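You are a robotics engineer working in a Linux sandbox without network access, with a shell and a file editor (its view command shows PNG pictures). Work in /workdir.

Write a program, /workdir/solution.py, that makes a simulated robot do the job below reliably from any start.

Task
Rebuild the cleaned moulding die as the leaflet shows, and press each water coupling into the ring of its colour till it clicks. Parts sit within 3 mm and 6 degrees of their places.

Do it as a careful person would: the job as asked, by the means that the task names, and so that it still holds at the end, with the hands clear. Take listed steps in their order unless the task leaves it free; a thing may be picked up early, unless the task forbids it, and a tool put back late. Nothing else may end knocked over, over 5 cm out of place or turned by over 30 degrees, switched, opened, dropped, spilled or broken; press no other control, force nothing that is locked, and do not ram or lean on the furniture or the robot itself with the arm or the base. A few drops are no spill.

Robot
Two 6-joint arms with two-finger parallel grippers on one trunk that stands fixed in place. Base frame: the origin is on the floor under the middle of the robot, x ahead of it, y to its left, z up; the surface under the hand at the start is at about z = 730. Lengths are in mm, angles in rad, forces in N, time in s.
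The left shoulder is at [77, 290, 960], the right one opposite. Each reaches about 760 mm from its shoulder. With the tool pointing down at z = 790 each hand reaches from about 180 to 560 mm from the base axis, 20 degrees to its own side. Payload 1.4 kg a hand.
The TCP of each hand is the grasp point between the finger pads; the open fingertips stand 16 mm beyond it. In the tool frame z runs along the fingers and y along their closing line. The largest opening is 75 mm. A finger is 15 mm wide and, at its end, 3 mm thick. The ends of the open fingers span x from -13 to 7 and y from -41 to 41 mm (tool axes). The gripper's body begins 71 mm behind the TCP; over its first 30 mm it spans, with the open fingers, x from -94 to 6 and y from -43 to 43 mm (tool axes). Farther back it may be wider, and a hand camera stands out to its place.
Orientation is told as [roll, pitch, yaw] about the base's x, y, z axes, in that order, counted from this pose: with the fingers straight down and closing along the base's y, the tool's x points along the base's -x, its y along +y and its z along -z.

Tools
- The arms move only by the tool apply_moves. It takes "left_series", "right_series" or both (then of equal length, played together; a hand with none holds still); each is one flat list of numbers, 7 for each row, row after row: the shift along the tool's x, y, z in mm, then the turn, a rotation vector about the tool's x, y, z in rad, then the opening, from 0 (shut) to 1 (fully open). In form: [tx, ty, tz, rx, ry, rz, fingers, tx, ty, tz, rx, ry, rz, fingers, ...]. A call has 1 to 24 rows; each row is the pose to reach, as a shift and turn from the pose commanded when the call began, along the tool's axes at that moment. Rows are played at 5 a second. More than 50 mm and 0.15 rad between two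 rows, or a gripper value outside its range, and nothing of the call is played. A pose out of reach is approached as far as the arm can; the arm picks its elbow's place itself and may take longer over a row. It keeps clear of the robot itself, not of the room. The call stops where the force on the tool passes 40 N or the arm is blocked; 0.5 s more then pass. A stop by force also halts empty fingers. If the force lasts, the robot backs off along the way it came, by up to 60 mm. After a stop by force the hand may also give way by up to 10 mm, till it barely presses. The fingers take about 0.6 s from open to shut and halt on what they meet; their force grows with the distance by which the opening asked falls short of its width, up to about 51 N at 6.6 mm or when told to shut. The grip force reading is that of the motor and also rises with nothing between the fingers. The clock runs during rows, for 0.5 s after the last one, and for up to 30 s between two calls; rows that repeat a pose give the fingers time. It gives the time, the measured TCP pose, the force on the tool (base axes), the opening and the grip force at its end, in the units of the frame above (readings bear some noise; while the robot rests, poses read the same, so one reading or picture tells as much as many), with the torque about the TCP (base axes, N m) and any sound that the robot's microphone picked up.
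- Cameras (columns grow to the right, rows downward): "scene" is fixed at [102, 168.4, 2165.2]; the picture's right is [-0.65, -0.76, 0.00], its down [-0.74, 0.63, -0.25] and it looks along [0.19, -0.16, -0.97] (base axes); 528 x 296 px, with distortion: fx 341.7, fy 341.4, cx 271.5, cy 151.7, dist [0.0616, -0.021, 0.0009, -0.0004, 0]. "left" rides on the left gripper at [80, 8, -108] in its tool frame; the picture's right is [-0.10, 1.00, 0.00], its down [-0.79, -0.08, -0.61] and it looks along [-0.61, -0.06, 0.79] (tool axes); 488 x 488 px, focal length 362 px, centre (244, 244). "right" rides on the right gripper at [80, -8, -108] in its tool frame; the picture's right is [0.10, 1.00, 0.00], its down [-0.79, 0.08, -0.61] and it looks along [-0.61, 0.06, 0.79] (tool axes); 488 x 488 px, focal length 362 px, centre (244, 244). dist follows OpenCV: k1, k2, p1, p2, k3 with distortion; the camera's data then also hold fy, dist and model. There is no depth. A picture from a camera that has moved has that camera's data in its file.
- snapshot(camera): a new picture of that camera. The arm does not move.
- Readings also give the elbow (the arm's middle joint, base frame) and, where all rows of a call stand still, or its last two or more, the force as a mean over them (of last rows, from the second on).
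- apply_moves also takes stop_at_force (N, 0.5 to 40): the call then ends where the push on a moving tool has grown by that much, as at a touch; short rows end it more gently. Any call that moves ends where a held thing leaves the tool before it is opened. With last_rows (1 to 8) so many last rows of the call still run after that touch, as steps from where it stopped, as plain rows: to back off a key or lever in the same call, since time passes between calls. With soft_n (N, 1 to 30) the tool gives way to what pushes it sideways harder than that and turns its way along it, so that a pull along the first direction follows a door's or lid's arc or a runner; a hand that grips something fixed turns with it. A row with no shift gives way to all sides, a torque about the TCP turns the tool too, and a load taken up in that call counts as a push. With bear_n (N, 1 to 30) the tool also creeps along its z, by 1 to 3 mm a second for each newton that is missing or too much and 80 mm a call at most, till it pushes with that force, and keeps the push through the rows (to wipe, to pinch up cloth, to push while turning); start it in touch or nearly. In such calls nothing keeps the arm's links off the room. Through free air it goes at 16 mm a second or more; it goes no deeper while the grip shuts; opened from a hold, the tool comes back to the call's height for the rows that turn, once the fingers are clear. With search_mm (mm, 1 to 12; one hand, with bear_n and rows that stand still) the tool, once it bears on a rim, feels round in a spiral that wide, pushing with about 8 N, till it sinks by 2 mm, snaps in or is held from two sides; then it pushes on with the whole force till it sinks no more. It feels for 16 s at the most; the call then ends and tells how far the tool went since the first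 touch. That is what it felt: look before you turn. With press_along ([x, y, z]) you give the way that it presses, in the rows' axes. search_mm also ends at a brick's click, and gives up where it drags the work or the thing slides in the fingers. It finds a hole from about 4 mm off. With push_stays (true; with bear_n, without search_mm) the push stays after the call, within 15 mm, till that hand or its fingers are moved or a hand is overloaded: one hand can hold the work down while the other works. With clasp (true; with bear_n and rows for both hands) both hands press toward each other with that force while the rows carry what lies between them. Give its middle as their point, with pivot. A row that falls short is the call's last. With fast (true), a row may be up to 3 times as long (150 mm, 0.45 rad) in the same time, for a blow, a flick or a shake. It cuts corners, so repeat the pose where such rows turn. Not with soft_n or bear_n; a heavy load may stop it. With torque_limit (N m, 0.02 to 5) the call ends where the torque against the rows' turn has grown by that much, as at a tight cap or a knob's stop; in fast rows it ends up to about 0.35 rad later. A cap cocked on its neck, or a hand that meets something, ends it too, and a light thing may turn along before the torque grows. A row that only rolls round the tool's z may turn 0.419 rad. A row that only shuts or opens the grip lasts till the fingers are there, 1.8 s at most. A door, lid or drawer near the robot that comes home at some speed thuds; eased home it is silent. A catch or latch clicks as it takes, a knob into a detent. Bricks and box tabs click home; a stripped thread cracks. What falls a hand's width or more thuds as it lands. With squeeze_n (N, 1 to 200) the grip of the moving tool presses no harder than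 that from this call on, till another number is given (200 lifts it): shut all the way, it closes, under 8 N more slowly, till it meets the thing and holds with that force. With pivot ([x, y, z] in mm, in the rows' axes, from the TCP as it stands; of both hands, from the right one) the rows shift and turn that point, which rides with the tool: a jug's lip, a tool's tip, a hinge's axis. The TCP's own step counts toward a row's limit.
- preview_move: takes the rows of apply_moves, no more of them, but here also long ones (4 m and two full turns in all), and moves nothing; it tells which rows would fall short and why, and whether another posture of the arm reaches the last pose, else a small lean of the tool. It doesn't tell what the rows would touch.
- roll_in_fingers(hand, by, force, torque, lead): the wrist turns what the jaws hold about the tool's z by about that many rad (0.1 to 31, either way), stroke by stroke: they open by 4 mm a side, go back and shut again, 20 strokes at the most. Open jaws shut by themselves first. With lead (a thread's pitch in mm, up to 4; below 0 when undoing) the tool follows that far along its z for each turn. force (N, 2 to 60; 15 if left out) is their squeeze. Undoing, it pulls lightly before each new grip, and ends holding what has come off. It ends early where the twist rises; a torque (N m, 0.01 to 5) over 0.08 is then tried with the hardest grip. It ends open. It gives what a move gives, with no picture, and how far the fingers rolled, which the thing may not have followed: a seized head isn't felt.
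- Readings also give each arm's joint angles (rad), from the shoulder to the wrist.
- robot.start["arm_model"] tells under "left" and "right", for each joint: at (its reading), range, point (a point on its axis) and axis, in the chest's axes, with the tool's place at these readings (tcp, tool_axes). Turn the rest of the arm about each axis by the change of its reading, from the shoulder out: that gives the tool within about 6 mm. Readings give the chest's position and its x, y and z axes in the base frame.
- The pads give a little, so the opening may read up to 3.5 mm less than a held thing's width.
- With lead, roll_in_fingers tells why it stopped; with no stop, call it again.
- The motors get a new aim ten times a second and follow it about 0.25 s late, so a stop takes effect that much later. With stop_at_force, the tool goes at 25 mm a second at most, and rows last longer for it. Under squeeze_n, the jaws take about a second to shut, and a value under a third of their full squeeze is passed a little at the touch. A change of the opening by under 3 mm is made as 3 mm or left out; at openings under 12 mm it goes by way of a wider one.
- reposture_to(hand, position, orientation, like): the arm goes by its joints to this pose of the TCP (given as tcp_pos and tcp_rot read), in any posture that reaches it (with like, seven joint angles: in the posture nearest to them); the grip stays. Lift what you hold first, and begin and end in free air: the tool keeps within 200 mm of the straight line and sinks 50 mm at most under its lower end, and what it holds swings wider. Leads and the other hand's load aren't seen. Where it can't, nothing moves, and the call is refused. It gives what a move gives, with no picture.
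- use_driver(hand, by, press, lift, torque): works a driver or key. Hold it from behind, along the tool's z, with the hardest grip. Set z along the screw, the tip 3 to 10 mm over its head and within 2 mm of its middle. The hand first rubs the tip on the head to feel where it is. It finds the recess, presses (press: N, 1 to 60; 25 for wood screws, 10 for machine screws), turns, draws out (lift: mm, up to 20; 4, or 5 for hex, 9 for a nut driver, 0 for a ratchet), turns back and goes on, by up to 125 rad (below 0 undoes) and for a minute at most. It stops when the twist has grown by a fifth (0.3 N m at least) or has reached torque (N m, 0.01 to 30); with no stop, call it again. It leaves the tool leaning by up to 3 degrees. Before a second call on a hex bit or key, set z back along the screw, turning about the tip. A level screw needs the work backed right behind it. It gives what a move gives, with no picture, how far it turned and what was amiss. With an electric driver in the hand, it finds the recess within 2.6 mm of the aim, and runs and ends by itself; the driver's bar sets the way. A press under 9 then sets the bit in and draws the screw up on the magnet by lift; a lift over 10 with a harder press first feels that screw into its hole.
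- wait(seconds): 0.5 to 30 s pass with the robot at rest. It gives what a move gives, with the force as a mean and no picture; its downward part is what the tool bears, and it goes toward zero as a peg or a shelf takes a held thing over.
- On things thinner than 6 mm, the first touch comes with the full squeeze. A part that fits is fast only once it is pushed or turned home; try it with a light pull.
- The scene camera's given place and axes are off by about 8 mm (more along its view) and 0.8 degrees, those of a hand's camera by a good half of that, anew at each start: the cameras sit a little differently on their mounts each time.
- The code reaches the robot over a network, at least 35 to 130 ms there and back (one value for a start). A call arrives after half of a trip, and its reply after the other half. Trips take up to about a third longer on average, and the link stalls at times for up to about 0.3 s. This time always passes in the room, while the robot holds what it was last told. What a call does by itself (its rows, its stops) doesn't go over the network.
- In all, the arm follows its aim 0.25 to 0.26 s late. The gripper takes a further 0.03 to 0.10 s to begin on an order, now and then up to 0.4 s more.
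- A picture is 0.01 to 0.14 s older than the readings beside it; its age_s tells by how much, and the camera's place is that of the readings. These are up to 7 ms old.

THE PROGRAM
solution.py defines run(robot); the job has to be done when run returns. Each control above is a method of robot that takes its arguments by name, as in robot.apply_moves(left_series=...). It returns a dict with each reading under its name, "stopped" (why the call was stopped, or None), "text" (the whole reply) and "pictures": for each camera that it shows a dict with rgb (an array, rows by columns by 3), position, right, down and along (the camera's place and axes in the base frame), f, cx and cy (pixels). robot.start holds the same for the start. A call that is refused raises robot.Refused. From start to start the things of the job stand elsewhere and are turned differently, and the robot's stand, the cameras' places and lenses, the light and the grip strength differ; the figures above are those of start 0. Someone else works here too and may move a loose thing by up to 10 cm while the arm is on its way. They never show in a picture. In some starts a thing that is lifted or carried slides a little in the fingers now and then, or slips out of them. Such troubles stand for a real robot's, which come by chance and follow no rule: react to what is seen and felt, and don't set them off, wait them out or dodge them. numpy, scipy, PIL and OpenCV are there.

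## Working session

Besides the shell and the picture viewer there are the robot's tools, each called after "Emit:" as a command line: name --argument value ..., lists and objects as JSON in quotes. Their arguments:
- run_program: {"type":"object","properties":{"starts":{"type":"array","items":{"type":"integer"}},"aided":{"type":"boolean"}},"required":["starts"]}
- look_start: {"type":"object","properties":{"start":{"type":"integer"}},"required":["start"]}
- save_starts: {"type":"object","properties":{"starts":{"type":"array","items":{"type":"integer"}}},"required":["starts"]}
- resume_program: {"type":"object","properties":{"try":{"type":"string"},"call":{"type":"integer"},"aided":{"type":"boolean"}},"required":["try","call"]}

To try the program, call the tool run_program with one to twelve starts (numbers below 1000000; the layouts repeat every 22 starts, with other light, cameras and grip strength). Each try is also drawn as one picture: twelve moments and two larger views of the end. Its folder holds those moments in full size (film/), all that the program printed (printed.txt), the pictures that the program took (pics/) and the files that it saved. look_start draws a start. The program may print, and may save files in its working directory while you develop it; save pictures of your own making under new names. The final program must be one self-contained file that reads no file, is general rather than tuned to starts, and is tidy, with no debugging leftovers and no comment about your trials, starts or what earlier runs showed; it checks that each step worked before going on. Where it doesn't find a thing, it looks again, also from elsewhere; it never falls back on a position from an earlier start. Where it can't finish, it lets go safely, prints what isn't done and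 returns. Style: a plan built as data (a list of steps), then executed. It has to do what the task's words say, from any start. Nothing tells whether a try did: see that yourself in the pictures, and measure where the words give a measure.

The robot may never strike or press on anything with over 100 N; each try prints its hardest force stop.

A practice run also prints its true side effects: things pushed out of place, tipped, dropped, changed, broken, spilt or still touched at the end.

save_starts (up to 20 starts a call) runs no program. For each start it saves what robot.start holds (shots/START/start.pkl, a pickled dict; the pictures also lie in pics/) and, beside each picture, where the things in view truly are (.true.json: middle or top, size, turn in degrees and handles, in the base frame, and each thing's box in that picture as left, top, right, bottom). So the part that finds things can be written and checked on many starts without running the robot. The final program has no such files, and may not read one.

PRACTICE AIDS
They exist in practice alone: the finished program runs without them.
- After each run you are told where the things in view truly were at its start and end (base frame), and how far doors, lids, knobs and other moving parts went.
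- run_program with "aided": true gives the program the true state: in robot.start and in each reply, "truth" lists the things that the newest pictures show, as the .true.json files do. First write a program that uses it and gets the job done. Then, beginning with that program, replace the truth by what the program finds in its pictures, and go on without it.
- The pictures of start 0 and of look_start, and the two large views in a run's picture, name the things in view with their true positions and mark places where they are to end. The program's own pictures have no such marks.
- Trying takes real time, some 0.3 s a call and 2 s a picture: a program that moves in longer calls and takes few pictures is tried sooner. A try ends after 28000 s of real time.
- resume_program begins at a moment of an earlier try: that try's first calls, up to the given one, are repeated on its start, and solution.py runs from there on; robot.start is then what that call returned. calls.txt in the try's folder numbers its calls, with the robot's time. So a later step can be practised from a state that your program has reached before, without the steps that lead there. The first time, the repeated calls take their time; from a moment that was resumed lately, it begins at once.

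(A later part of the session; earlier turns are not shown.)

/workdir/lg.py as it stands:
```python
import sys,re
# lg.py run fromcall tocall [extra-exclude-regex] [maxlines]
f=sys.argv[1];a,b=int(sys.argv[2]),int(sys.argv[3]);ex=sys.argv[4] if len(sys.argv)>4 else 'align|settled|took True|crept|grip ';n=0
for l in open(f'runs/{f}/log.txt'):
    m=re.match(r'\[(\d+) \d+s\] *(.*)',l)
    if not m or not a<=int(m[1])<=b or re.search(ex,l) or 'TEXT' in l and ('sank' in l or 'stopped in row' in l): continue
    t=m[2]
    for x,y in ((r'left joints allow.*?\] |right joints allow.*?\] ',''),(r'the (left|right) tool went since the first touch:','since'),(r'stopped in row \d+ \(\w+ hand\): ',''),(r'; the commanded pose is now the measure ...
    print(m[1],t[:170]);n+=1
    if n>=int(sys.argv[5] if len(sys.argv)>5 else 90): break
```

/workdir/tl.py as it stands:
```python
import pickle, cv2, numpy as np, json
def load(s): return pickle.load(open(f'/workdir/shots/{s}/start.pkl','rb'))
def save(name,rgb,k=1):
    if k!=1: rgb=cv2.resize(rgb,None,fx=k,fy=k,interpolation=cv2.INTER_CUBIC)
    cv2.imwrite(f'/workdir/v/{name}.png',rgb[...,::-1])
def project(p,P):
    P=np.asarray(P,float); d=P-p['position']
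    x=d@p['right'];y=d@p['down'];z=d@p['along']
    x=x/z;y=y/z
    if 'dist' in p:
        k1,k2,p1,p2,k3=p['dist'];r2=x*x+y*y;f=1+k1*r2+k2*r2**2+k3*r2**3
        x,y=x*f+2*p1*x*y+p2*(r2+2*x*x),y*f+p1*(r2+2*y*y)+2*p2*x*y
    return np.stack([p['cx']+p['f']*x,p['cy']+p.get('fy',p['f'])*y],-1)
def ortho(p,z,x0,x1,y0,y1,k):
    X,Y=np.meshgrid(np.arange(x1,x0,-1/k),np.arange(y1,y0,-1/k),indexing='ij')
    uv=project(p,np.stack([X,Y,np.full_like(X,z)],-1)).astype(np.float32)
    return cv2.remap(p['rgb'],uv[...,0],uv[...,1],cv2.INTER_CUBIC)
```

```bash
cd /workdir; for s in 0 2 3 8 9 10 11 12; do echo "== $s"; python3 lg.py 025_start$s 0 9999 'align|settled|took True|crept|grip |fit |enter|brought|bear|RESULT True|STEP|TAKE|snap|PREVIEW' 14; done
```

```text
== 0
154 found 20 [] real 197
695 PRINT right arm: the held thing left the tool
733 SEARCHED pillar [117.6 -112.7 70.3] new [('pillar', [113.6, -116, 1], 1, 0.87)] missing []
== 2
149 found 20 [] real 199
262 SEARCHED blueC [55.9 108.9 7.1] new [('blueC', [56.3, 107.1, 7.4], 0.99, 0.76)] missing []
262 took
265 took
491 took
755 SEARCHED pillar [97.2 -177.1 1.2] new [('pillar', [96.6, -177.3, 1], 1, 0.91)] missing []
792 SEARCHED pillar [96.6 -177.3 1] new [('pillar', [59.1, -153.9, -25.2], -0.06, 0.93)] missing []
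792 took
846 SEARCHED pillar [125 -305.1 1.1] new [('pillar', [124.9, -304.7, 1], 1, 0.78)] missing []
== 3
156 found 20 [('pillar', [21, -267, 1], 0.65), ('redC', [-20, -210, -14], 0.62)] real 232
193 SEARCHED blueC [36.7 -173.1 -26.5] new [('blueC', [-33.9, -162.7, -26.6], 0, 0.74)] missing []
193 took
413 took
416 took
449 SEARCHED redC [130.2 -431.9 -34.4] new [('pillar', [104.1, -364.2, 1], 1, 0.71), ('redC', [130.7, -431.8, -34.4], 0.02, 0.67), ('lock block', [29.5, -429.7, -22.1], 0.91,
449 took
680 SEARCHED blueC [145.3 -206.6 -34.2] new [('blueC', [152.3, -201.9, -34.4], -0.02, 0.7), ('sprue bush', [24.6, -220.6, -23.3], 0.42, 0.65), ('pillar', [20.9, -266.9, 1], 1
680 took
715 SEARCHED blueC [152.3 -201.9 -34.4] new [('blueC', [152.2, -201.9, -34.5], -0.01, 0.81), ('thick pillar', [193, -54, -30.7], 0, 0.51)] missing []
715 took
791 SEARCHED blueC [-125 -90 -26.6] new [('blueC', [-127.5, -91.2, -26.5], -0.01, 0.72)] missing []
945 SEARCHED pillar [56 108 16] new [('pillar', [56, 108.2, 16.1], 1, 0.72)] missing []
1081 Traceback (most recent call last):
== 8
154 found 20 [('blueC', [87, -260, -27], 0.66)] real 237
492 took
842 SEARCHED thick pillar [31.4 -285.3 0.9] new [('thick pillar', [31.9, -285, 1.3], 1, 0.81)] missing []
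932 SEARCHED pillar [94.4 -408.4 1.2] new [('pillar', [93.1, -409.6, 1], 1, 0.84)] missing []
== 9
151 found 20 [] real 189
190 SEARCHED blueC [11.5 -162.5 -26.6] new [('blueC', [-51.4, -163, -26.5], -0.01, 0.82)] missing []
190 took
203 PRINT something is in the way at the blueC
238 SEARCHED blueC [-51 -162.9 -26.5] new [('blueC', [-51.4, -163, -26.6], 0, 0.88)] missing []
933 SEARCHED pillar [103.5 -306.3 1.1] new [('pillar', [103, -306.3, 1], 1, 0.91)] missing []
990 SEARCHED pillar [103 -306.3 1.1] new [('pillar', [102.2, -306.2, 1], 1, 0.99)] missing []
1029 SEARCHED pillar [102.2 -306.2 1] new [('pillar', [160.2, -208.6, -33.3], -0.06, 0.92), ('pillar', [156.8, -349.2, -31.3], -0.13, 0.85)] missing []
1029 took
1075 Traceback (most recent call last):
== 10
138 NO ROUTE [-237.9 -343.3 97.4]
142 found 19 [('tallP', [-199, 179, -19], 0.66), ('shortP', [94, -424, -28], 0.6)] real 218
227 took
304 PRINT something is in the way at the redC
340 SEARCHED redC [-177.7 -435.5 -33] new [('redC', [-178.5, -434.2, -33.3], 0.21, 0.76)] missing ['pillar']
364 PRINT something is in the way at the redC
400 SEARCHED redC [-178.1 -434.1 -33.4] new [('redC', [-178.2, -433.9, -33.1], 0.19, 0.76)] missing ['pillar']
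486 took
567 SEARCHED redC [139.6 -303.5 -29.9] new [('redC', [140.5, -303.8, -33], -0.17, 0.69), ('shortP', [99.2, -430.7, -32.4], 0.51, 0.51)] missing ['pillar']
567 took
943 SEARCHED pillar [-56.5 107.3 15.8] new [('pillar', [-57.2, 107.2, 16.1], 1, 0.68)] missing ['pillar']
1027 Traceback (most recent call last):
== 11
150 found 20 [] real 189
283 took
415 took
581 PRINT the redC does not go in
660 took
== 12
159 found 20 [] real 178
500 took
924 PRINT the pillar does not go in
988 PRINT the pillar does not go in
```

```bash
cd /workdir && python3 lg.py 025_start2 715 860 'align|settled' 60; echo; python3 lg.py 025_start9 890 1075 'align|settled' 60
```

```text
716 crept to [97.3 -177.6 6.5] True miss [0.3 -0.3 0.2] calls 9 F [-0.4 0.5 0.4]
717 grip 0 gap 19.6 N 55.9 miss [1 0.4 1.4]
717 PRINT the grip on the pillar is not as it should be
719 grip 34 gap 33.7 N 0 miss [-0.3 0.3 -0.2]
755 SEARCHED pillar [97.2 -177.1 1.2] new [('pillar', [96.6, -177.3, 1], 1, 0.91)] missing []
755 TAKE pillar [96.6 -177.3 1] up1.00 right risk 0.67 lean -0.00 roll +0.00 w16+9 held [0.5 0 5.3] -> [56 -108 16] 1
759 fit see 0.04 d [0.1 2.6 0] at [96.7 -174.7 1] ERR [29.8 31 26] tilt 0/93
792 SEARCHED pillar [96.6 -177.3 1] new [('pillar', [59.1, -153.9, -25.2], -0.06, 0.93)] missing []
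792 took
792 TAKE pillar [125 -305 1] up1.00 right risk 0.67 lean -0.00 roll -0.00 w16+9 held [0.5 0 5.3] -> [56 -108 16] 1
796 fit see 0.83 d [-0.1 -0.1 0.1] at [125 -305.1 1.1] ERR [-0.1 0 0.1] tilt 0/0
808 crept to [124.9 -304.6 6.4] True miss [1.1 0 0.7] calls 9 F [-0.5 0 0]
809 grip 0 gap 19.6 N 56 miss [0.7 0.3 1.2]
809 PRINT the grip on the pillar is not as it should be
811 grip 34 gap 33.7 N 0.1 miss [-0.3 0.4 -0.2]
846 SEARCHED pillar [125 -305.1 1.1] new [('pillar', [124.9, -304.7, 1], 1, 0.78)] missing []
846 TAKE pillar [124.9 -304.7 1] up1.00 right risk 0.67 lean +0.00 roll -0.00 w16+9 held [0.5 0 5.3] -> [56 -108 16] 1
849 fit see 0.84 d [-0.3 -0.4 0.1] at [124.6 -305.1 1.1] ERR [-0.1 0.5 0.1] tilt 0/0

894 crept to [103.4 -306.8 6.4] True miss [0 -0.2 -0.3] calls 9 F [-1.8 -0.3 0.5]
895 grip 0 gap 19.6 N 50.5 miss [0.9 -0.1 1.8]
895 PRINT the grip on the pillar is not as it should be
897 grip 34 gap 33.5 N 0 miss [-0.3 -0.1 -0.2]
933 SEARCHED pillar [103.5 -306.3 1.1] new [('pillar', [103, -306.3, 1], 1, 0.91)] missing []
933 TAKE pillar [103 -306.3 1] up1.00 right risk 0.68 lean +0.00 roll +0.00 w16+9 held [0.5 0 5.3] -> [56 -108 16] 1
936 fit see 0.84 d [0 -0.1 0] at [103 -306.3 1.1] ERR [0.3 0 0.1] tilt 0/0
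948 crept to [102.9 -306.8 6.4] True miss [-0.3 0.2 -1] calls 9 F [-0.7 -0.2 0.2]
949 crept to [102.9 -306.8 6.4] True miss [-0.2 -0.3 -0.9] calls 1 F [-0.2 -0.8 0.6]
950 crept to [102.9 -306.8 6.4] True miss [-0.1 -0.5 0.6] calls 1 F [0.7 -0.4 -0.3]
951 grip 0 gap 19.6 N 49.8 miss [0.6 -0.3 1.9]
951 PRINT the grip on the pillar is not as it should be
953 grip 34 gap 33.5 N 0 miss [-2.3 0.6 -0.3]
990 SEARCHED pillar [103 -306.3 1.1] new [('pillar', [102.2, -306.2, 1], 1, 0.99)] missing []
990 TAKE pillar [102.2 -306.2 1] up1.00 right risk 0.68 lean +0.00 roll +0.01 w16+9 held [0.5 0 5.3] -> [56 -108 16] 1
993 fit see 0.09 d [-6.9 4.9 0] at [95.3 -301.3 1] ERR [-38.9 -67.5 32] tilt 1/97
1029 SEARCHED pillar [102.2 -306.2 1] new [('pillar', [160.2, -208.6, -33.3], -0.06, 0.92), ('pillar', [156.8, -349.2, -31.3], -0.13, 0.85)] missing []
1029 took
1029 TAKE pillar [156.8 -349.2 -31.3] up-0.13 right risk 3.05 lean +0.27 roll +0.00 w16+9 held [1 0 9.8] -> [-125 -150 -24.6] 0
1034 fit see 0.80 d [0.1 0 0.5] at [156.8 -349.2 -30.8] ERR [-0.2 -0.2 0.2] tilt 97/97
1047 crept to [155.2 -349.6 -21.1] True miss [-0.3 0 0] calls 9 F [2.1 1 -0.3]
1048 grip 0 gap 14.8 N 49.6 miss [-0.3 -0.1 0.3]
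1048 took True
1056 fit hand 0.81 d [0.5 -0.1 -0.7] at [1.7 -0.1 9.1] ERR [-0.1 -0.1 0.9] tilt 90/90
1058 fit hand 0.85 d [0.3 0 -0.6] at [2 -0.1 8.5] ERR [-0.5 -0.1 0.9] tilt 90/90
1060 fit hand 0.86 d [0.3 0 -0.4] at [2.3 -0.1 8.1] ERR [-0.3 0.2 1.1] tilt 90/90
1062 fit hand 0.86 d [0.2 0 -0.2] at [2.4 -0.1 7.9] ERR [-0.3 0.3 1.3] tilt 90/90
1064 fit hand 0.86 d [0.1 0 -0.2] at [2.5 0 7.7] ERR [-0.9 -0.2 1.5] tilt 90/90
1066 brought [-125 -150 -24.6] lean +0.40 early 0
1071 crept to [-124.9 -150.7 -16.5] True miss [3 1.2 -1.5] calls 5 F [-1.4 -1.2 2.8]
1073 grip 26 gap 25.9 N 0 miss [-3.2 -2.1 -1.3]
1075 fit see 0.77 d [-0.2 2.7 0.3] at [-125.2 -147.3 -24.3] ERR [0.7 0.1 0.7] tilt 91/93
1075 TAKE pillar [-125.2 -147.3 -24.3] up-0.01 right risk 2.00 lean -0.54 roll +0.00 w16+9 held [0.9 0 11.8] -> [-56 108 16] 1
1075 Traceback (most recent call last):
```

```bash
cd /workdir && ls runs/025_start9 | head -30; ls runs/025_start9/pics | tail -60 | tr '\n' ' '; grep -c snapshot runs/025_start9/calls.txt; sed -n '975,995p' runs/025_start9/calls.txt; cat src/c_solids.py | sed -n '150,229p'; cat dv.py
```

```text
calls.txt
ck12_151.pkl
ck13_377.pkl
ck14_524.pkl
ck15_666.pkl
ck16_793.pkl
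ck17_874.pkl
film
film.png
log.txt
pics
printed.txt
recs.pkl
sheet0.jpg
solution.py
701_left.json 701_left.png 720_left.json 720_left.png 728_right.json 728_right.png 747_right.json 747_right.png 759_right.json 759_right.png 767_left.json 767_left.png 787_left.json 787_left.png 805_left.json 805_left.png 812_right.json 812_right.png 830_right.json 830_right.png 833_right.json 833_right.png 851_right.json 851_right.png 854_right.json 854_right.png 873_right.json 873_right.png 894_right.json 894_right.png 901_left.json 901_left.png 920_left.json 920_left.png 924_left.json 924_left.png 934_left.json 934_left.png 941_right.json 941_right.png 961_right.json 961_right.png 965_right.json 965_right.png 969_right.json 969_right.png 974_right.json 974_right.png 979_right.json 979_right.png 983_right.json 983_right.png 986_right.json 986_right.png 990_right.json 990_right.png 994_right.json 994_right.png 997_right.json 997_right.png 140
975 1580.5 s preview_move
976 1582.9 s apply_moves
977 1585.2 s apply_moves
978 1587.1 s apply_moves
979 1587.2 s snapshot
980 1587.8 s preview_move
981 1590.4 s apply_moves
982 1590.5 s snapshot
983 1590.8 s preview_move
984 1593.2 s apply_moves
985 1596.2 s apply_moves
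986 1596.3 s snapshot
987 1596.5 s preview_move
988 1598.9 s apply_moves
989 1601.8 s apply_moves
990 1601.8 s snapshot
991 1607.3 s preview_move
992 1610.9 s apply_moves
993 1611.0 s snapshot
994 1611.6 s preview_move
995 1614.4 s apply_moves
        return points[seen], tangents[seen]

    def skin(self, pitch):
        path = np.c_[np.r_[0, self.r, 0], self.z[[0, *range(len(self.z)), -1]]]
        rings = np.vstack([a + steps(0, 1, pitch / norm(b - a))[:, None] * (b - a) for a, b in zip(path, path[1:])])
        return np.vstack([circle(0, 0, z, r, int(2 * np.pi * r / pitch) + 3)[0] for r, z in rings])


class Thing:
    """A shape at a place in the world."""

    def __init__(self, shape, pose, name=""):
        self.shape, self.pose, self.name = shape, pose, name
        self.merit, self.examined = 0.0, False      # how well pictures bear the pose out; whether close ones did

    @property
    def middle(self):
        return self.pose[:3, 3]

    def distance(self, points):
        return self.shape.distance(apply(inv(self.pose), points))

    def hides(self, eye, points):
        back = inv(self.pose)
        return self.shape.hides(apply(back, eye), apply(back, points))

    def outline(self, eye):
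        points, tangents = self.shape.outline(apply(inv(self.pose), eye))
        return apply(self.pose, points), tangents @ self.pose[:3, :3].T


class Heights:
    """How high things stand, seen from above in cells of a millimetre."""

    CORNER, SIZE = np.array([-340, -720]), np.array([780, 1440])

    def __init__(self, cells):
        self.cells = cells

    @classmethod
    def table(cls):
        cells = np.full(cls.SIZE, TABLE, np.float32)
        cells[:TABLE_FRONT - 6 - cls.CORNER[0]] -= 20
        return cls(cells)

    @classmethod
    def grid(cls):
        """The cells' x as a column and their y as a row."""
        return cls.CORNER[0] + np.arange(cls.SIZE[0])[:, None], cls.CORNER[1] + np.arange(cls.SIZE[1])

    @classmethod
    def index(cls, points):
        cell = np.clip(np.rint(points[..., :2] - cls.CORNER).astype(int), 0, cls.SIZE - 1)
        return cell[..., 0], cell[..., 1]

    def at(self, points):
        return self.cells[self.index(points)]

    def plus(self, things):
        cells = self.cells.copy()
        for thing in things:
            if isinstance(thing.shape, Turned):
                points = apply(thing.pose, thing.shape.skin(0.7))
                np.maximum.at(cells, self.index(points), points[:, 2])
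                continue
            corners = np.rint(apply(thing.pose, thing.shape.corners))
            x, y = combinations(*[np.arange(c.min(), c.max() + 1) for c in corners.T[:2]])
            points = np.c_[x, y, 0 * x]
            enter, leave = thing.shape.span(apply(inv(thing.pose), points), thing.pose[2, :3], -0.01)
            np.maximum.at(cells, self.index(points[enter < leave]), leave[enter < leave])
        return Heights(cells)

    def grown(self, radius):
        size = 2 * radius + 1
        kernel = cv2.getStructuringElement(cv2.MORPH_ELLIPSE if radius < 8 else cv2.MORPH_RECT, (size, size))
        return Heights(cv2.dilate(self.cells, kernel))

    def headroom(self, points):
        """How far the lowest of each set of points is above what stands under it."""
        return (points[..., 2] - self.at(points)).min(-1)
import glob as _g
for _f in sorted(_g.glob('/workdir/src/[a-w]_*.py')): exec(compile(open(_f).read(),_f,'exec'))
import pickle,tl,time,sys
from tl import save
np.set_printoptions(precision=3,suppress=True,linewidth=170)
def proj(T,P,f=361.6): d=apply(inv(T),P);return 244+f*d[...,:2]/d[...,2:]
def tile(ims,n):
    ims=list(ims);ims+=[ims[0]*0]*(-len(ims)%n);return np.vstack([np.hstack(ims[i:i+n]) for i in range(0,len(ims),n)])
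def survey_of(s):
    S=pickle.load(open(sorted(_g.glob(f'/workdir/runs/*_start{s}/survey.pkl'))[-1],'rb'));V=[];LL={k:Lens(S['start']['pictures'][k]) for k in ('left','right')}
    for v in S['views']:
        lens=LL[v['side']];w=View(v['rgb'],lens,v['camera'],lens.free(v['mount'],v['gap']));w.side=v['side'];w.tag=v['tag'];V.append(w)
    S['cals']={}
    for side,(b,x,n) in S['cal'].items():
        c=Calibration(Chain(S['start'],side),n,b);c.x=x;S['cals'][side]=c
    d=np.mean([inv(c.foot(c.x))[:2,3] for c in S['cals'].values()],0);die=np.round((d-[28,20])/50)*50+[28,20];S['die']=die;S['d']=d
    for t in S['truth']: t['p']=np.array(t['centre'],float)-[die[0],die[1],773]
    return S,V
def mosaic(V,z,x0,x1,y0,y1,k):
    xs=np.arange(x1,x0,-1/k);O=[];N=[]
    for i in range(0,len(xs),60):
        X,Y=np.meshgrid(xs[i:i+60],np.arange(y1,y0,-1/k),indexing='ij');P=np.stack([X,Y,0*X+z],-1).astype(np.float32);A=[];n=0
        for v in V:
            px=v.project(P).astype(np.float32);im=cv2.remap(v.rgb,px,None,cv2.INTER_LINEAR);ok=(cv2.remap(v.free,px,None,cv2.INTER_LINEAR)>254)&(unit(v.eye-P)[...,2]>.55);im[~ok]=255;A.append(im);n=n+ok
        A=np.sort(np.array(A),0);O.append(np.take_along_axis(A,(np.maximum(n-1,0)//2)[None,...,None],0)[0]*(n>0)[...,None].astype(np.uint8));N.append(n)
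    return np.vstack(O),np.vstack(N)
def crop(v,c,size=50,k=5,up=None):
    "view re-aimed at c; size mm across"
    z=unit(c-v.eye);u=EZ if up is None else up;x=unit(cross(z,u));y=cross(z,x);t=(np.arange(size*k)-size*k/2)/k
    P=c+t[None,:,None]*x+t[:,None,None]*y
    im=cv2.remap(v.rgb,v.project(P).astype(np.float32),None,cv2.INTER_CUBIC)
    def to(Q):
        d=Q-v.eye;d=d*(norm(c-v.eye)/(d@z))[:,None];return np.c_[d@x,d@y]*k+size*k/2
    return im,to
def dots(im,px,col=(0,255,0)):
    for p in np.rint(px).astype(int):
        if 0<=p[0]<im.shape[1]-1 and 0<=p[1]<im.shape[0]-1: im[p[1]:p[1]+2,p[0]:p[0]+2]=col
    return im
def bright(im,g=.7): return (255*(im/255.)**g).astype(np.uint8)
def survey(s):
    S,V=survey_of(s);C,X=pickle.load(open(f'/workdir/cache/cam{s}.pkl','rb'))
    for v,c in zip(V,C): v.camera=c
    for k in X: balance([v for v in V if v.side==k])
    for k in X: S['cals'][k].x=X[k]
    S['truth']=[t for t in S['truth'] if any(k in t['name'] for k in ('insert','pin','pillar','lock b','sprue','coupling'))]
    return S,V
def true_pose(t,flip=0):
    return t['p']
def truth(s): return [Thing(SHAPES[n],p,n) for n,p in pickle.load(open(f'/workdir/cache/true{s}.pkl','rb'))]
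def furniture(s): return [Thing(Box(z,'any'),p,n) for n,z,p in pickle.load(open('/workdir/cache/furn.pkl','rb'))[s]]

def found(s): return [Thing(SHAPES[n],p,n) for n,p in pickle.load(open(f'/workdir/cache/found{s}.pkl','rb'))]
COL={"copper insert":(230,120,60),"brass insert":(220,200,60),"steel insert":(190,190,200),"lock block":(90,60,90),"sprue bush":(255,230,120),"blue water coupling":(60,110,255),"red water coupling":(255,50,50),"guide pillar":(160,255,160),"thick guide pillar":(40,200,40),"tall core pin":(255,0,255),"short core pin":(255,255,255)}
def plan_view(things,furn,k=.7):
    H=Heights.table().plus([BOARD,DIE]+RACKS+furn);im=np.repeat(np.clip((H.cells-TABLE)*2+30,0,130)[...,None],3,2).astype(np.uint8)
    for t in things:
        m=Heights.table().plus([t]).cells>TABLE+.5;im[m]=COL[t.name]
    im=im[90:620,170:1260][::-1,::-1];return cv2.resize(im,None,fx=k,fy=k,interpolation=cv2.INTER_AREA)
def mkarms(s):
    S,V=survey(s);R=type('R',(),{'start':S['start']})();arms=[]
    for side in ('left','right'):
        a=Arm(R,side,S['cals'][side].base);a.cal=S['cals'][side];arms.append(a)
    return arms
SEATS=[("copper insert",0,60,0,15),("steel insert",0,0,0,15),("brass insert",0,-60,0,15)]+[("short core pin",-12,y,16.5,15) for y in (60,0,-60)]+[("tall core pin",12,y,23.5,15) for y in (60,0,-60)]+[("lock block",0,y,0,15) for y in (108,-108)]+[("sprue bush",-54,0,-2.5,18)]+[(c+" water coupling",x,y,7,12) for c,x,y in RINGS]+[(("thick " if r>8 else "")+"guide pillar",x,y,16,20) for x,y,r in PILLAR_HOLES]
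def desc(m):
    z=m.tool[:3,2];return f"{m.arm.side[0]} r{m.risk:.2f} lean{np.arcsin(-m.tool[2,0]):+.2f} roll{m.tool[2,1]:+.2f} w{m.width:.0f}+{m.play:.0f} ->{m.place.pose[:3,3].round(0).astype(int).tolist()}{'^' if m.place.pose[2,2]>.9 else '_'}"

def restore(path):
    c=pickle.load(open(path,'rb'));robot=type('R',(),{'start':c['start']})();job=Job(robot);b=job.bench
    b.furniture=[Thing(Box(z,'any'),p,n) for n,p,z in c['furn']];b.ground=b.ground.plus(b.furniture)
    b.loose,b.fitted=([Thing(SHAPES[n],p,n) for n,p,z in c[k]] for k in('loose','fitted'));job.explored=True;job.active=None
    for a,d in zip(job.arms,c['arms']):
        d=dict(d);vars(a.cal).update(d.pop('cal'));a.lens.gain=d.pop('gain');vars(a).update(d)
    return job
```

```bash
cd /workdir && cat > pv.py <<'E'
import sys,glob,re,cv2,numpy as np
# pv.py run fromcall tocall [cols] [size] -> v/pv.png ; pictures by call number
run,a,b=sys.argv[1],int(sys.argv[2]),int(sys.argv[3]);cols=int(sys.argv[4]) if len(sys.argv)>4 else 4;sz=int(sys.argv[5]) if len(sys.argv)>5 else 300
calls=[int(l.split()[0]) for l in open(f'runs/{run}/calls.txt') if 'snapshot' in l]
pics=sorted([p for p in glob.glob(f'runs/{run}/pics/*.png') if not p.split('/')[-1].startswith('000')],key=lambda p:int(p.split('/')[-1].split('_')[0]))
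ims=[]
for c,p in zip(calls[-len(pics):],pics):
    if a<=c<=b:
        im=cv2.resize(cv2.imread(p),(sz,sz),interpolation=cv2.INTER_AREA);im=(255*(im/255.)**.7).astype(np.uint8);cv2.putText(im,str(c),(3,14),0,.5,(0,255,255));ims.append(im)
ims+=[ims[0]*0]*(-len(ims)%cols)
cv2.imwrite('v/pv.png',np.vstack([np.hstack(ims[i:i+cols]) for i in range(0,len(ims),cols)]))
E
python3 pv.py 025_start9 955 994 5 260
```

```text
(no output)
```

View /workdir/v/pv.png

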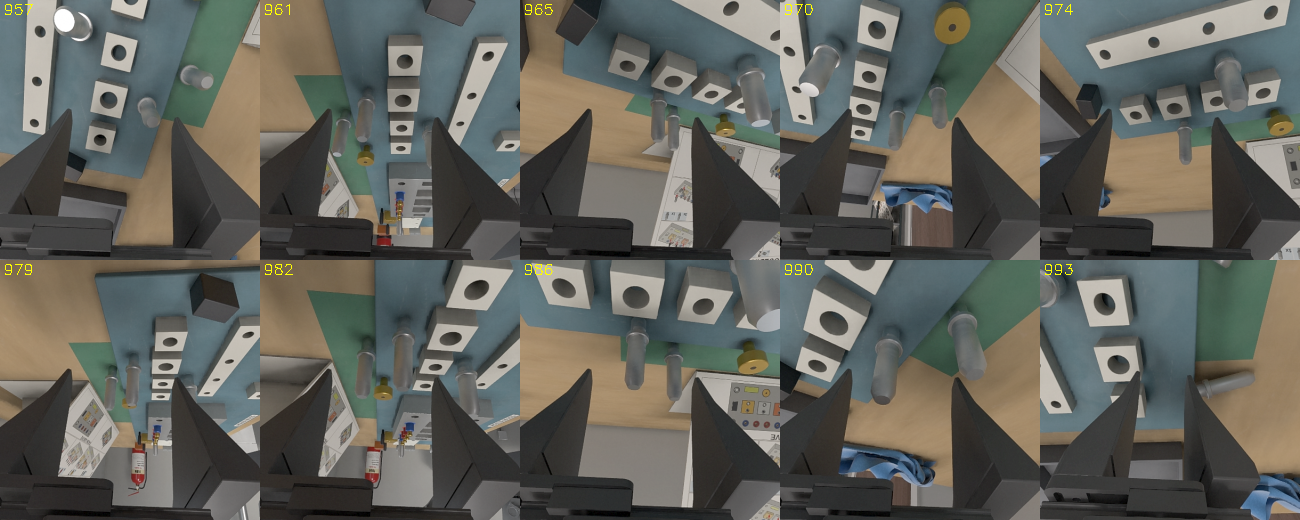

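```bash
cd /workdir && python3 lg.py 025_start12 860 1010 'align|settled|crept|grip |bear' 70; echo; python3 lg.py 025_start11 510 600 'align|settled|crept|grip |bear' 40
```

```text
924 PRINT the pillar does not go in
929 fit hand 0.23 d [0.2 -0.3 0.1] at [0.9 -0.3 6.8] ERR [4.2 -0.1 0.2] tilt 1/1
932 fit hand 0.22 d [0.1 -0.3 0.1] at [0.9 -0.3 6.8] ERR [4 -0.7 0.2] tilt 1/0
932 brought [-56 -108 16] lean -0.39 early 0
988 PRINT the pillar does not go in
993 fit hand 0.21 d [0.4 -0.2 0.2] at [1.1 -0.2 6.9] ERR [4.5 0.3 0.5] tilt 0/1
996 fit hand 0.30 d [0.2 -0.3 0.1] at [1 -0.3 6.8] ERR [3.7 -0.3 0.4] tilt 1/0
996 brought [60 -210 2] lean -0.39 early 0

514 took True
520 fit hand 0.71 d [-0.7 0.1 -0.5] at [-0.9 0.1 11.7] ERR [1.7 0 -0.3] tilt 1/4
525 fit hand 0.79 d [0.1 0 0.1] at [-0.8 0.1 11.8] ERR [1.3 0.5 0.1] tilt 1/3
525 brought [58 -20 7] lean +0.02 early 0
581 PRINT the redC does not go in
586 fit hand 0.76 d [0.1 0 0.1] at [-0.8 0.1 11.9] ERR [1.3 -0.3 -0.1] tilt 0/2
591 fit hand 0.80 d [0.1 0 0.1] at [-0.7 0.1 12] ERR [1.7 0.2 -0.7] tilt 1/3
591 brought [58 -20 7] lean +0.03 early 0
```

```bash
cd /workdir && python3 lg.py 025_start12 835 870 'align' 30;  python3 lg.py 025_start12 995 1030 'align|crept' 30; python3 lg.py 025_start11 500 660 'align|crept' 70; python3 pv.py 025_start12 850 997 4 325
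```

```text
836 settled [-0.1 0.2 1.6] calls 2
845 crept to [139.8 -202.3 -0.7] True miss [-2.1 0.1 -1.8] calls 9 F [0.7 -0.1 1.3]
846 crept to [139.8 -202.3 -0.7] True miss [-1.2 -0.5 0.1] calls 1 F [-0.8 0.5 0.8]
847 grip 0 gap 14.7 N 51.1 miss [-1.3 -0.7 -0.2]
847 took True
855 fit hand 0.21 d [0.2 -0.2 0.2] at [0.9 -0.2 6.9] ERR [3.8 -0.5 0] tilt 0/1
857 settled [0.6 0.2 1.4] calls 2
858 fit hand 0.17 d [0.1 -0.1 0] at [0.8 -0.1 6.8] ERR [3.7 -0.2 0.4] tilt 1/0
858 brought [-56 -108 16] lean -0.39 early 0
862 crept to [-54.4 -110.8 43.4] True miss [0.6 0.1 0.4] calls 4 F [-0.9 0 -1.2]
864 bear -1.4 miss [-0.8 -0.8 -7.3] F [0.8 -1.8 5.3]
869 crept to [-54.4 -110.8 43.4] True miss [2.8 0.2 -0.5] calls 4 F [-1.1 0.4 -1.3]
995 settled [-1 0 -1.6] calls 2
996 fit hand 0.30 d [0.2 -0.3 0.1] at [1 -0.3 6.8] ERR [3.7 -0.3 0.4] tilt 1/0
996 brought [60 -210 2] lean -0.39 early 0
1004 bear -1.4 miss [0 -0.1 -14.9] F [-2.4 -1.1 7.3]
1016 enter [0.3 -1.3] depth 11.8 F [-0.2 -0.9 0.9]
1018 grip 26 gap 25.8 N 0 miss [0.1 0 0.2]
1020 fit see 0.82 d [0.3 0.2 -0.8] at [60.3 -209.8 1.2] ERR [0.8 0.3 -0.8] tilt 0/0
1020 TAKE pillar [60.3 -209.8 1.2] up1.00 right risk 0.68 lean +0.01 roll +0.00 w16+9 held [0.5 0 7.2] -> [-56 -108 16] 1
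1023 fit see 0.78 d [-0.2 -0.1 0.1] at [60 -210 1.3] ERR [1 0.1 -0.7] tilt 0/0
1025 settled [0 0.1 -0.8] calls 2
502 fit see 0.65 d [-0.9 1.7 -0.1] at [-56.7 -108.4 7] ERR [1.6 -0.7 0] tilt 1/6
504 settled [-0.7 -0.3 1.4] calls 2
514 grip 0 gap 15.4 N 58.2 miss [0.2 -0.6 0]
514 took True
520 fit hand 0.71 d [-0.7 0.1 -0.5] at [-0.9 0.1 11.7] ERR [1.7 0 -0.3] tilt 1/4
524 settled [-0.9 0.1 -1.2] calls 4
525 fit hand 0.79 d [0.1 0 0.1] at [-0.8 0.1 11.8] ERR [1.3 0.5 0.1] tilt 1/3
525 brought [58 -20 7] lean +0.02 early 0
531 bear -2.1 miss [0.4 -0.4 -6.9] F [-0.7 -0.4 5.6]
538 bear -2.1 miss [-0.5 1.9 -7.2] F [-0.3 -0.2 7]
545 bear -2.1 miss [0.7 -0.4 -6.9] F [-1.3 -0.1 4.5]
552 bear -2.1 miss [0.4 0.1 -7] F [-3.8 0.5 5.7]
559 bear -2.1 miss [-3.2 1.5 -7.3] F [0 -1 6.9]
566 bear -2.1 miss [-0.7 1.6 -7] F [0.5 -0.6 6.5]
573 bear -2.1 miss [-0.6 1.6 -6.9] F [-0.7 0.8 4.4]
580 bear -2.1 miss [-1.7 1.3 -6.9] F [-1.6 0.7 3.7]
581 PRINT the redC does not go in
586 fit hand 0.76 d [0.1 0 0.1] at [-0.8 0.1 11.9] ERR [1.3 -0.3 -0.1] tilt 0/2
590 settled [-0.4 -0.9 -1.4] calls 4
591 fit hand 0.80 d [0.1 0 0.1] at [-0.7 0.1 12] ERR [1.7 0.2 -0.7] tilt 1/3
591 brought [58 -20 7] lean +0.03 early 0
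597 bear -2.1 miss [-1.3 1 -6.6] F [0.5 -1 5.4]
604 bear -2.1 miss [-1.7 2 -7] F [0.6 -1.7 4.3]
611 bear -2.1 miss [0.2 0.5 -6.5] F [-1.6 -0.1 3.9]
618 bear -2.1 miss [-0.8 0.5 -6.6] F [-1.3 0.4 4.4]
625 bear -2.1 miss [0.7 -0.8 -6.4] F [-1.7 0.3 4.9]
637 bear -2.1 miss [-0.2 0 -6.7] F [0.4 -0.6 6.6]
645 bear -3.6 miss [1.1 0.3 -0.7] F [-2.1 0.9 5.1]
645 enter [-2.1 -1.1] depth 12.4 F [-2.1 0.9 5.1]
646 bear -6 miss [1.1 0.8 -0.7] F [1.4 -0.9 6.9]
647 bear -11 miss [1.1 -0.4 0.4] F [0.1 -0.6 11.7]
648 bear -14 miss [1.9 -0.5 1.3] F [-1.8 0.4 14.2]
649 bear -16 miss [1.9 -0.4 1.5] F [0.3 -0.2 17.5]
650 bear -18 miss [1.7 -0.9 1.9] F [-1 0.1 20]
651 TEXT apply_moves None | heard: snap
651 bear -20 miss [2.4 -0.5 3] F [0 1.4 20.5]
654 grip 26.8 gap 26.3 N 0.1 miss [-1.2 -0.5 -1.7]
656 fit see 0.64 d [0.1 -0.4 0] at [58.1 -20.4 7] ERR [0.2 0.3 0] tilt 0/0
656 RESULT True
656 STEP 15 blueC 58 -60 real 1073
656 TAKE blueC [114.1 -66.5 -26.3] up-0.03 left risk 3.77 lean +0.42 roll -0.13 w17+9 held [-3 0 14.7] -> [-125 -150 -26.6] 0
660 fit see 0.80 d [1.8 -6 0] at [115.9 -72.5 -26.4] ERR [-0.3 -0.4 -0.4] tilt 92/90
660 took
660 TAKE blueC [115.9 -72.5 -26.4] up-0.03 left risk 3.74 lean +0.42 roll -0.13 w17+6 held [-3 0 14.7] -> [-125 -150 -26.6] 0
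```

View /workdir/v/pv.png

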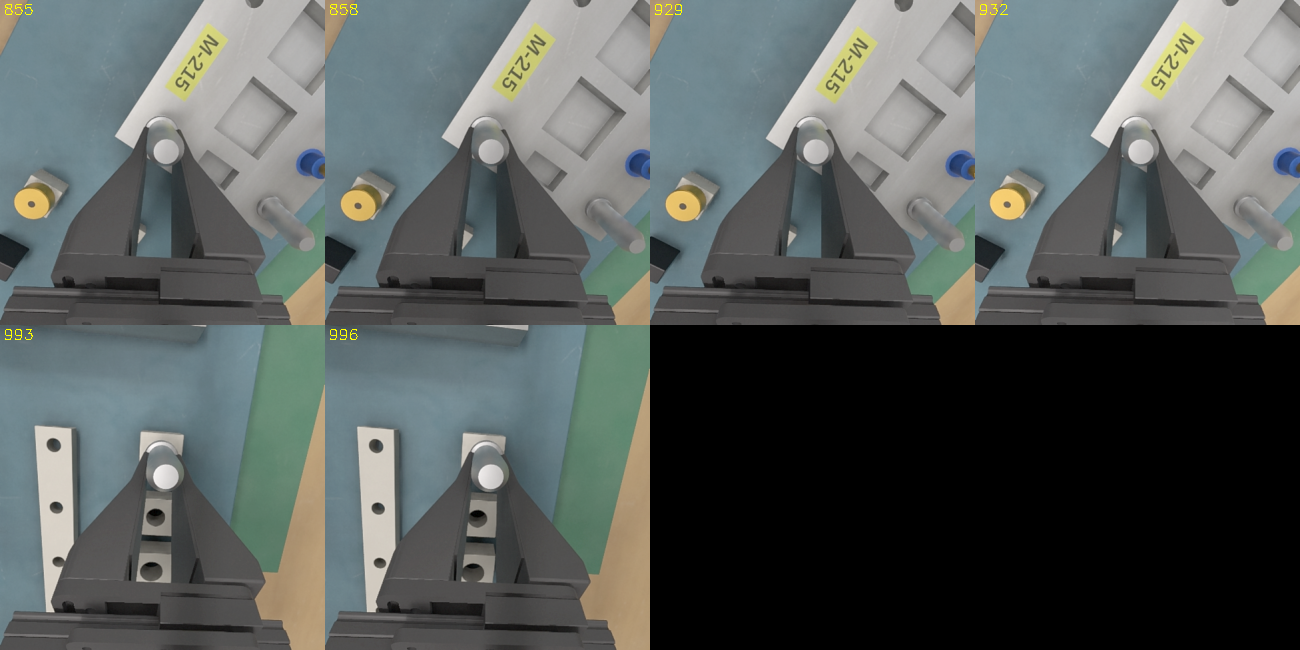

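```bash
cd /workdir && python3 lg.py 025_start12 826 837 'xxx' 30; cat recs.py; cat src/g_fit.py; sed -n 95,150p src/c_solids.py
```

```text
827 grip 30 gap 30.2 N 0.1 miss [-1.3 -0.7 -2.5]
829 align True 221 moved [0.3 -0.8 0.3]
829 fit see 0.84 d [-0.1 -0.1 -0.1] at [-56.1 107.9 15.9] ERR [-0.1 0.1 -0.1] tilt 0/0
829 RESULT True
829 STEP 19 pillar -56 -108 real 1277
829 TAKE pillar [140.4 -197.9 -7] up1.00 right risk 1.15 lean -0.39 roll +0.00 w16+9 held [1.6 0 7.4] -> [-56 -108 16] 1
834 align True 0 moved [0 0 0]
834 align False 0 moved [0 0 0]
834 fit see 0.88 d [1 -0.5 0.1] at [141.4 -198.4 -6.9] ERR [0.2 0.5 0.1] tilt 0/0
836 settled [-0.1 0.2 1.6] calls 2
from PIL import Image
import json,collections,os
LENS=Lens(dict(f=361.6,cx=244,cy=244,rgb=np.zeros((488,488,3))))
def recs(pat=('runs/024*',)):
    for d in sorted(sum([_g.glob(p) for p in pat],[])):
        try: R=pickle.load(open(d+'/recs.pkl','rb'))
        except Exception as e: continue
        C=[int(l.split()[0]) for l in open(d+'/calls.txt') if 'snapshot' in l]
        F=sorted((p for p in _g.glob(d+'/pics/*.png') if '/000_' not in p),key=lambda p:int(p.split('/')[-1].split('_')[0]))
        M=dict(zip(C,F)) if len(C)==len(F) else {}
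        for r in R:
            p=M.get(r['pic'],'none')
            if not os.path.exists(p): continue
            j=json.load(open(p[:-3]+'json'));L=Lens(dict(f=j.get('f',361.6),cx=244,cy=244,rgb=np.zeros((488,488,3))))
            r=dict(r);r['dir']=d;r['path']=p;r['view']=View(np.array(Image.open(p).convert('RGB')),L,r['camera'],L.free(r['mount'],r['gap'],r['tag']=='hand'))
            W=r['tool']@r['fit'] if r['tag']=='hand' else r['fit'];r['W']=W
            T=[(norm(np.array(t['centre'])-r['die']-W[:3,3]),i) for i,t in enumerate(r['truth'] or []) if t['name']==r['name']]
            r['err']=min(T)[0] if T else 999;r['t']=r['truth'][min(T)[1]] if T else None
            yield r


# ------------------------------------------------------------- finding parts

def best_views(views, thing, blockers, count):
    """The views that show most of a thing, and most sharply."""
    points = apply(thing.pose, thing.shape.core[0][::5])
    worth = np.array([view.sees(points).mean() / norm(view.eye - thing.middle) for view in views])
    order = [i for i in np.argsort(-worth)[:2 * count] if worth[i] > 0]
    for i in order:
        worth[i] = views[i].sees(points, in_the_way(views[i], thing, blockers)).mean() / norm(views[i].eye - thing.middle)
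    return [views[i] for i in sorted(order, key=lambda i: -worth[i])[:count] if worth[i] > 0]


def in_the_way(view, thing, blockers):
    """The blockers that come near the line of sight to a thing."""
    line_of_sight = thing.middle + steps(0, 1, 0.03)[:, None] ** 2 * (view.eye - thing.middle)
    return [b for b in blockers if b is not thing and b.distance(line_of_sight).min() < thing.shape.reach + 8]


def fit_thing(thing, views, blockers, reaches, spread):
    """Moves a thing till its outline lies on edges in the views: (points matched, share, covariance)."""
    first, stiffness = thing.pose, np.diag(np.asarray(spread, float) ** -2)
    hiding = [in_the_way(view, thing, blockers) for view in views]
    for reach in reaches:
        rows = []
        for view, others in zip(views, hiding):
            points, tangents = thing.outline(view.eye)
            seen = view.sees(points, others)
            if seen.sum() > 5:
                pixels, normals = view.normals(points[seen], tangents[seen])
                tolerance = np.full(len(pixels), max(0.7, 0.45 * view.lens.f / norm(view.eye - thing.middle)))
                rows.append((view.slopes(points[seen], normals, thing.middle), *view.edges(pixels, normals, reach, 1.5), tolerance))
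        if not rows:
            return 0, 0.0, None
        J, offsets, strength, tolerance = joined(rows)
        found = strength > 0
        x, information = robust_step(J[found], offsets[found], reach / 2.5, stiffness, difference(thing.pose, first), 1.0)
        thing.pose = nudged(thing.pose, x)
    matched = found & (np.abs(offsets - J @ x) < tolerance)
    return int(matched.sum()), float(matched.mean()), np.linalg.inv(information)


def scan(thing, views, blockers, turns, shifts):
    """Of a thing's pose turned and shifted in these ways, the one whose outline lies best on edges."""
    scores = np.zeros((len(turns), len(shifts)))
    poses = frame(turns @ thing.pose[:3, :3], thing.middle)
    for view in views:
        others, weight = in_the_way(view, thing, blockers), 200 / norm(view.eye - thing.middle)
        moves = view.project(thing.middle + shifts) - view.project(thing.middle)
        for pose, score in zip(poses, scores):
            points, tangents = (column[::2] for column in Thing(thing.shape, pose).outline(view.eye))
            seen = view.sees(points, others)
            if seen.sum() > 5:
                pixels, normals = view.normals(points[seen], tangents[seen])
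                sides = [view.tones(moves[:, None] + pixels + k * normals) for k in (-1.7, 1.7)]
                score += weight * (np.sqrt(np.minimum(norm(sides[0] - sides[1]), 20)) - 1.5).sum(1)
    i, j = np.unravel_index(scores.argmax(), scores.shape)
    return shifted(poses[i], shifts[j])
        self.height = profile[-1][0]
        self.z = np.array([p[0] for p in profile]) - self.height / 2 + 1e-6 * np.arange(len(profile))
        self.r = np.array([p[1] for p in profile], float)
        self.colours = [p[2] for p in profile[:-1]]
        self.reach = np.hypot(self.z, self.r).max()
        self.half = np.array([self.r.max(), self.r.max(), self.height / 2])
        rims = [circle(0, 0, z, r, int(8 + 1.6 * r)) for z, r in zip(self.z, self.r)]
        bores = [circle(0, 0, z, bore, 10) for z in self.z[[0, -1]] if bore]
        self.edges = joined(rims + bores)
        slopes = np.arctan2(np.diff(self.r), np.diff(self.z))
        blunt = np.r_[False, np.abs(np.diff(slopes)) < 0.5, [False] * (1 + len(bores))]
        self.blunt = np.repeat(blunt, [len(points) for points, _ in rims + bores])
        flanks = [line([r0, 0, z0], [r1, 0, z1], 2.0)
                  for z0, z1, r0, r1 in zip(self.z, self.z[1:], self.r, self.r[1:]) if z1 - z0 > 1.5]
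        self.flanks = joined(flanks)
        self.corners = joined([circle(0, 0, z, r, 32) for z, r in zip(self.z, self.r)])[0]
        levels = np.linspace(2 - self.half[2], self.half[2] - 2, 12)
        points = joined([circle(0, 0, z, 0.8 * self.radius(z) - 1.8, 4) for z in levels])[0]
        self.core = self.painted(points)
        ends = [circle(0, 0, z + 5 * np.sign(z), 2, 3) for z in self.z[[0, -1]]]
        self.halo = self.painted(joined([circle(0, 0, z, self.radius(z) + 3.5, 5) for z in levels] + ends)[0])

    def painted(self, points):
        return points, [self.colours[i - 1] for i in np.searchsorted(self.z[:-1], points[:, 2]).clip(1)]

    def radius(self, z):
        return np.interp(z, self.z, self.r)

    def distance(self, points):
        ends = np.abs(points[..., 2]) - self.height / 2
        return np.maximum(norm(points[..., :2]) - self.radius(points[..., 2]), ends)

    def hides(self, eye, points):
        rays = unit(eye - points)
        middle = -(points * rays).sum(-1)
        room = self.reach ** 2 + middle ** 2 - (points ** 2).sum(-1)
        near = (room > 0) & (middle > -np.sqrt(np.abs(room)))
        root = np.sqrt(room[near])
        first, last = np.maximum(middle[near] - root, 0), middle[near] + root
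        along = first[:, None] + (last - first)[:, None] * np.linspace(0.1, 1, 20) ** 1.5
        hidden = np.zeros(len(points), bool)
        hidden[near] = (self.distance(points[near, None] + along[..., None] * rays[near, None]) < -0.15).any(1)
        return hidden

    def outline(self, eye):
        (r, _, z), (dr, _, dz) = self.flanks[0].T, self.flanks[1].T
        cosine = (r + dr / dz * (eye[2] - z)) / max(norm(eye[:2]), 1e-6)
        shown = ~self.blunt | ((unit(self.edges[0] * [1, 1, 0]) * unit(eye - self.edges[0])).sum(1) < 0.2)
        pieces, grazed = [[column[shown] for column in self.edges]], np.abs(cosine) < 0.98
        for sign in (-1, 1):
            angle = np.arctan2(eye[1], eye[0]) + sign * np.arccos(np.clip(cosine, -1, 1))
            c, s = np.cos(angle), np.sin(angle)
            pieces.append((np.c_[r * c, r * s, z][grazed], np.c_[dr * c, dr * s, dz][grazed]))
        points, tangents = joined(pieces)
        seen = ~self.hides(eye, points)
        return points[seen], tangents[seen]
```

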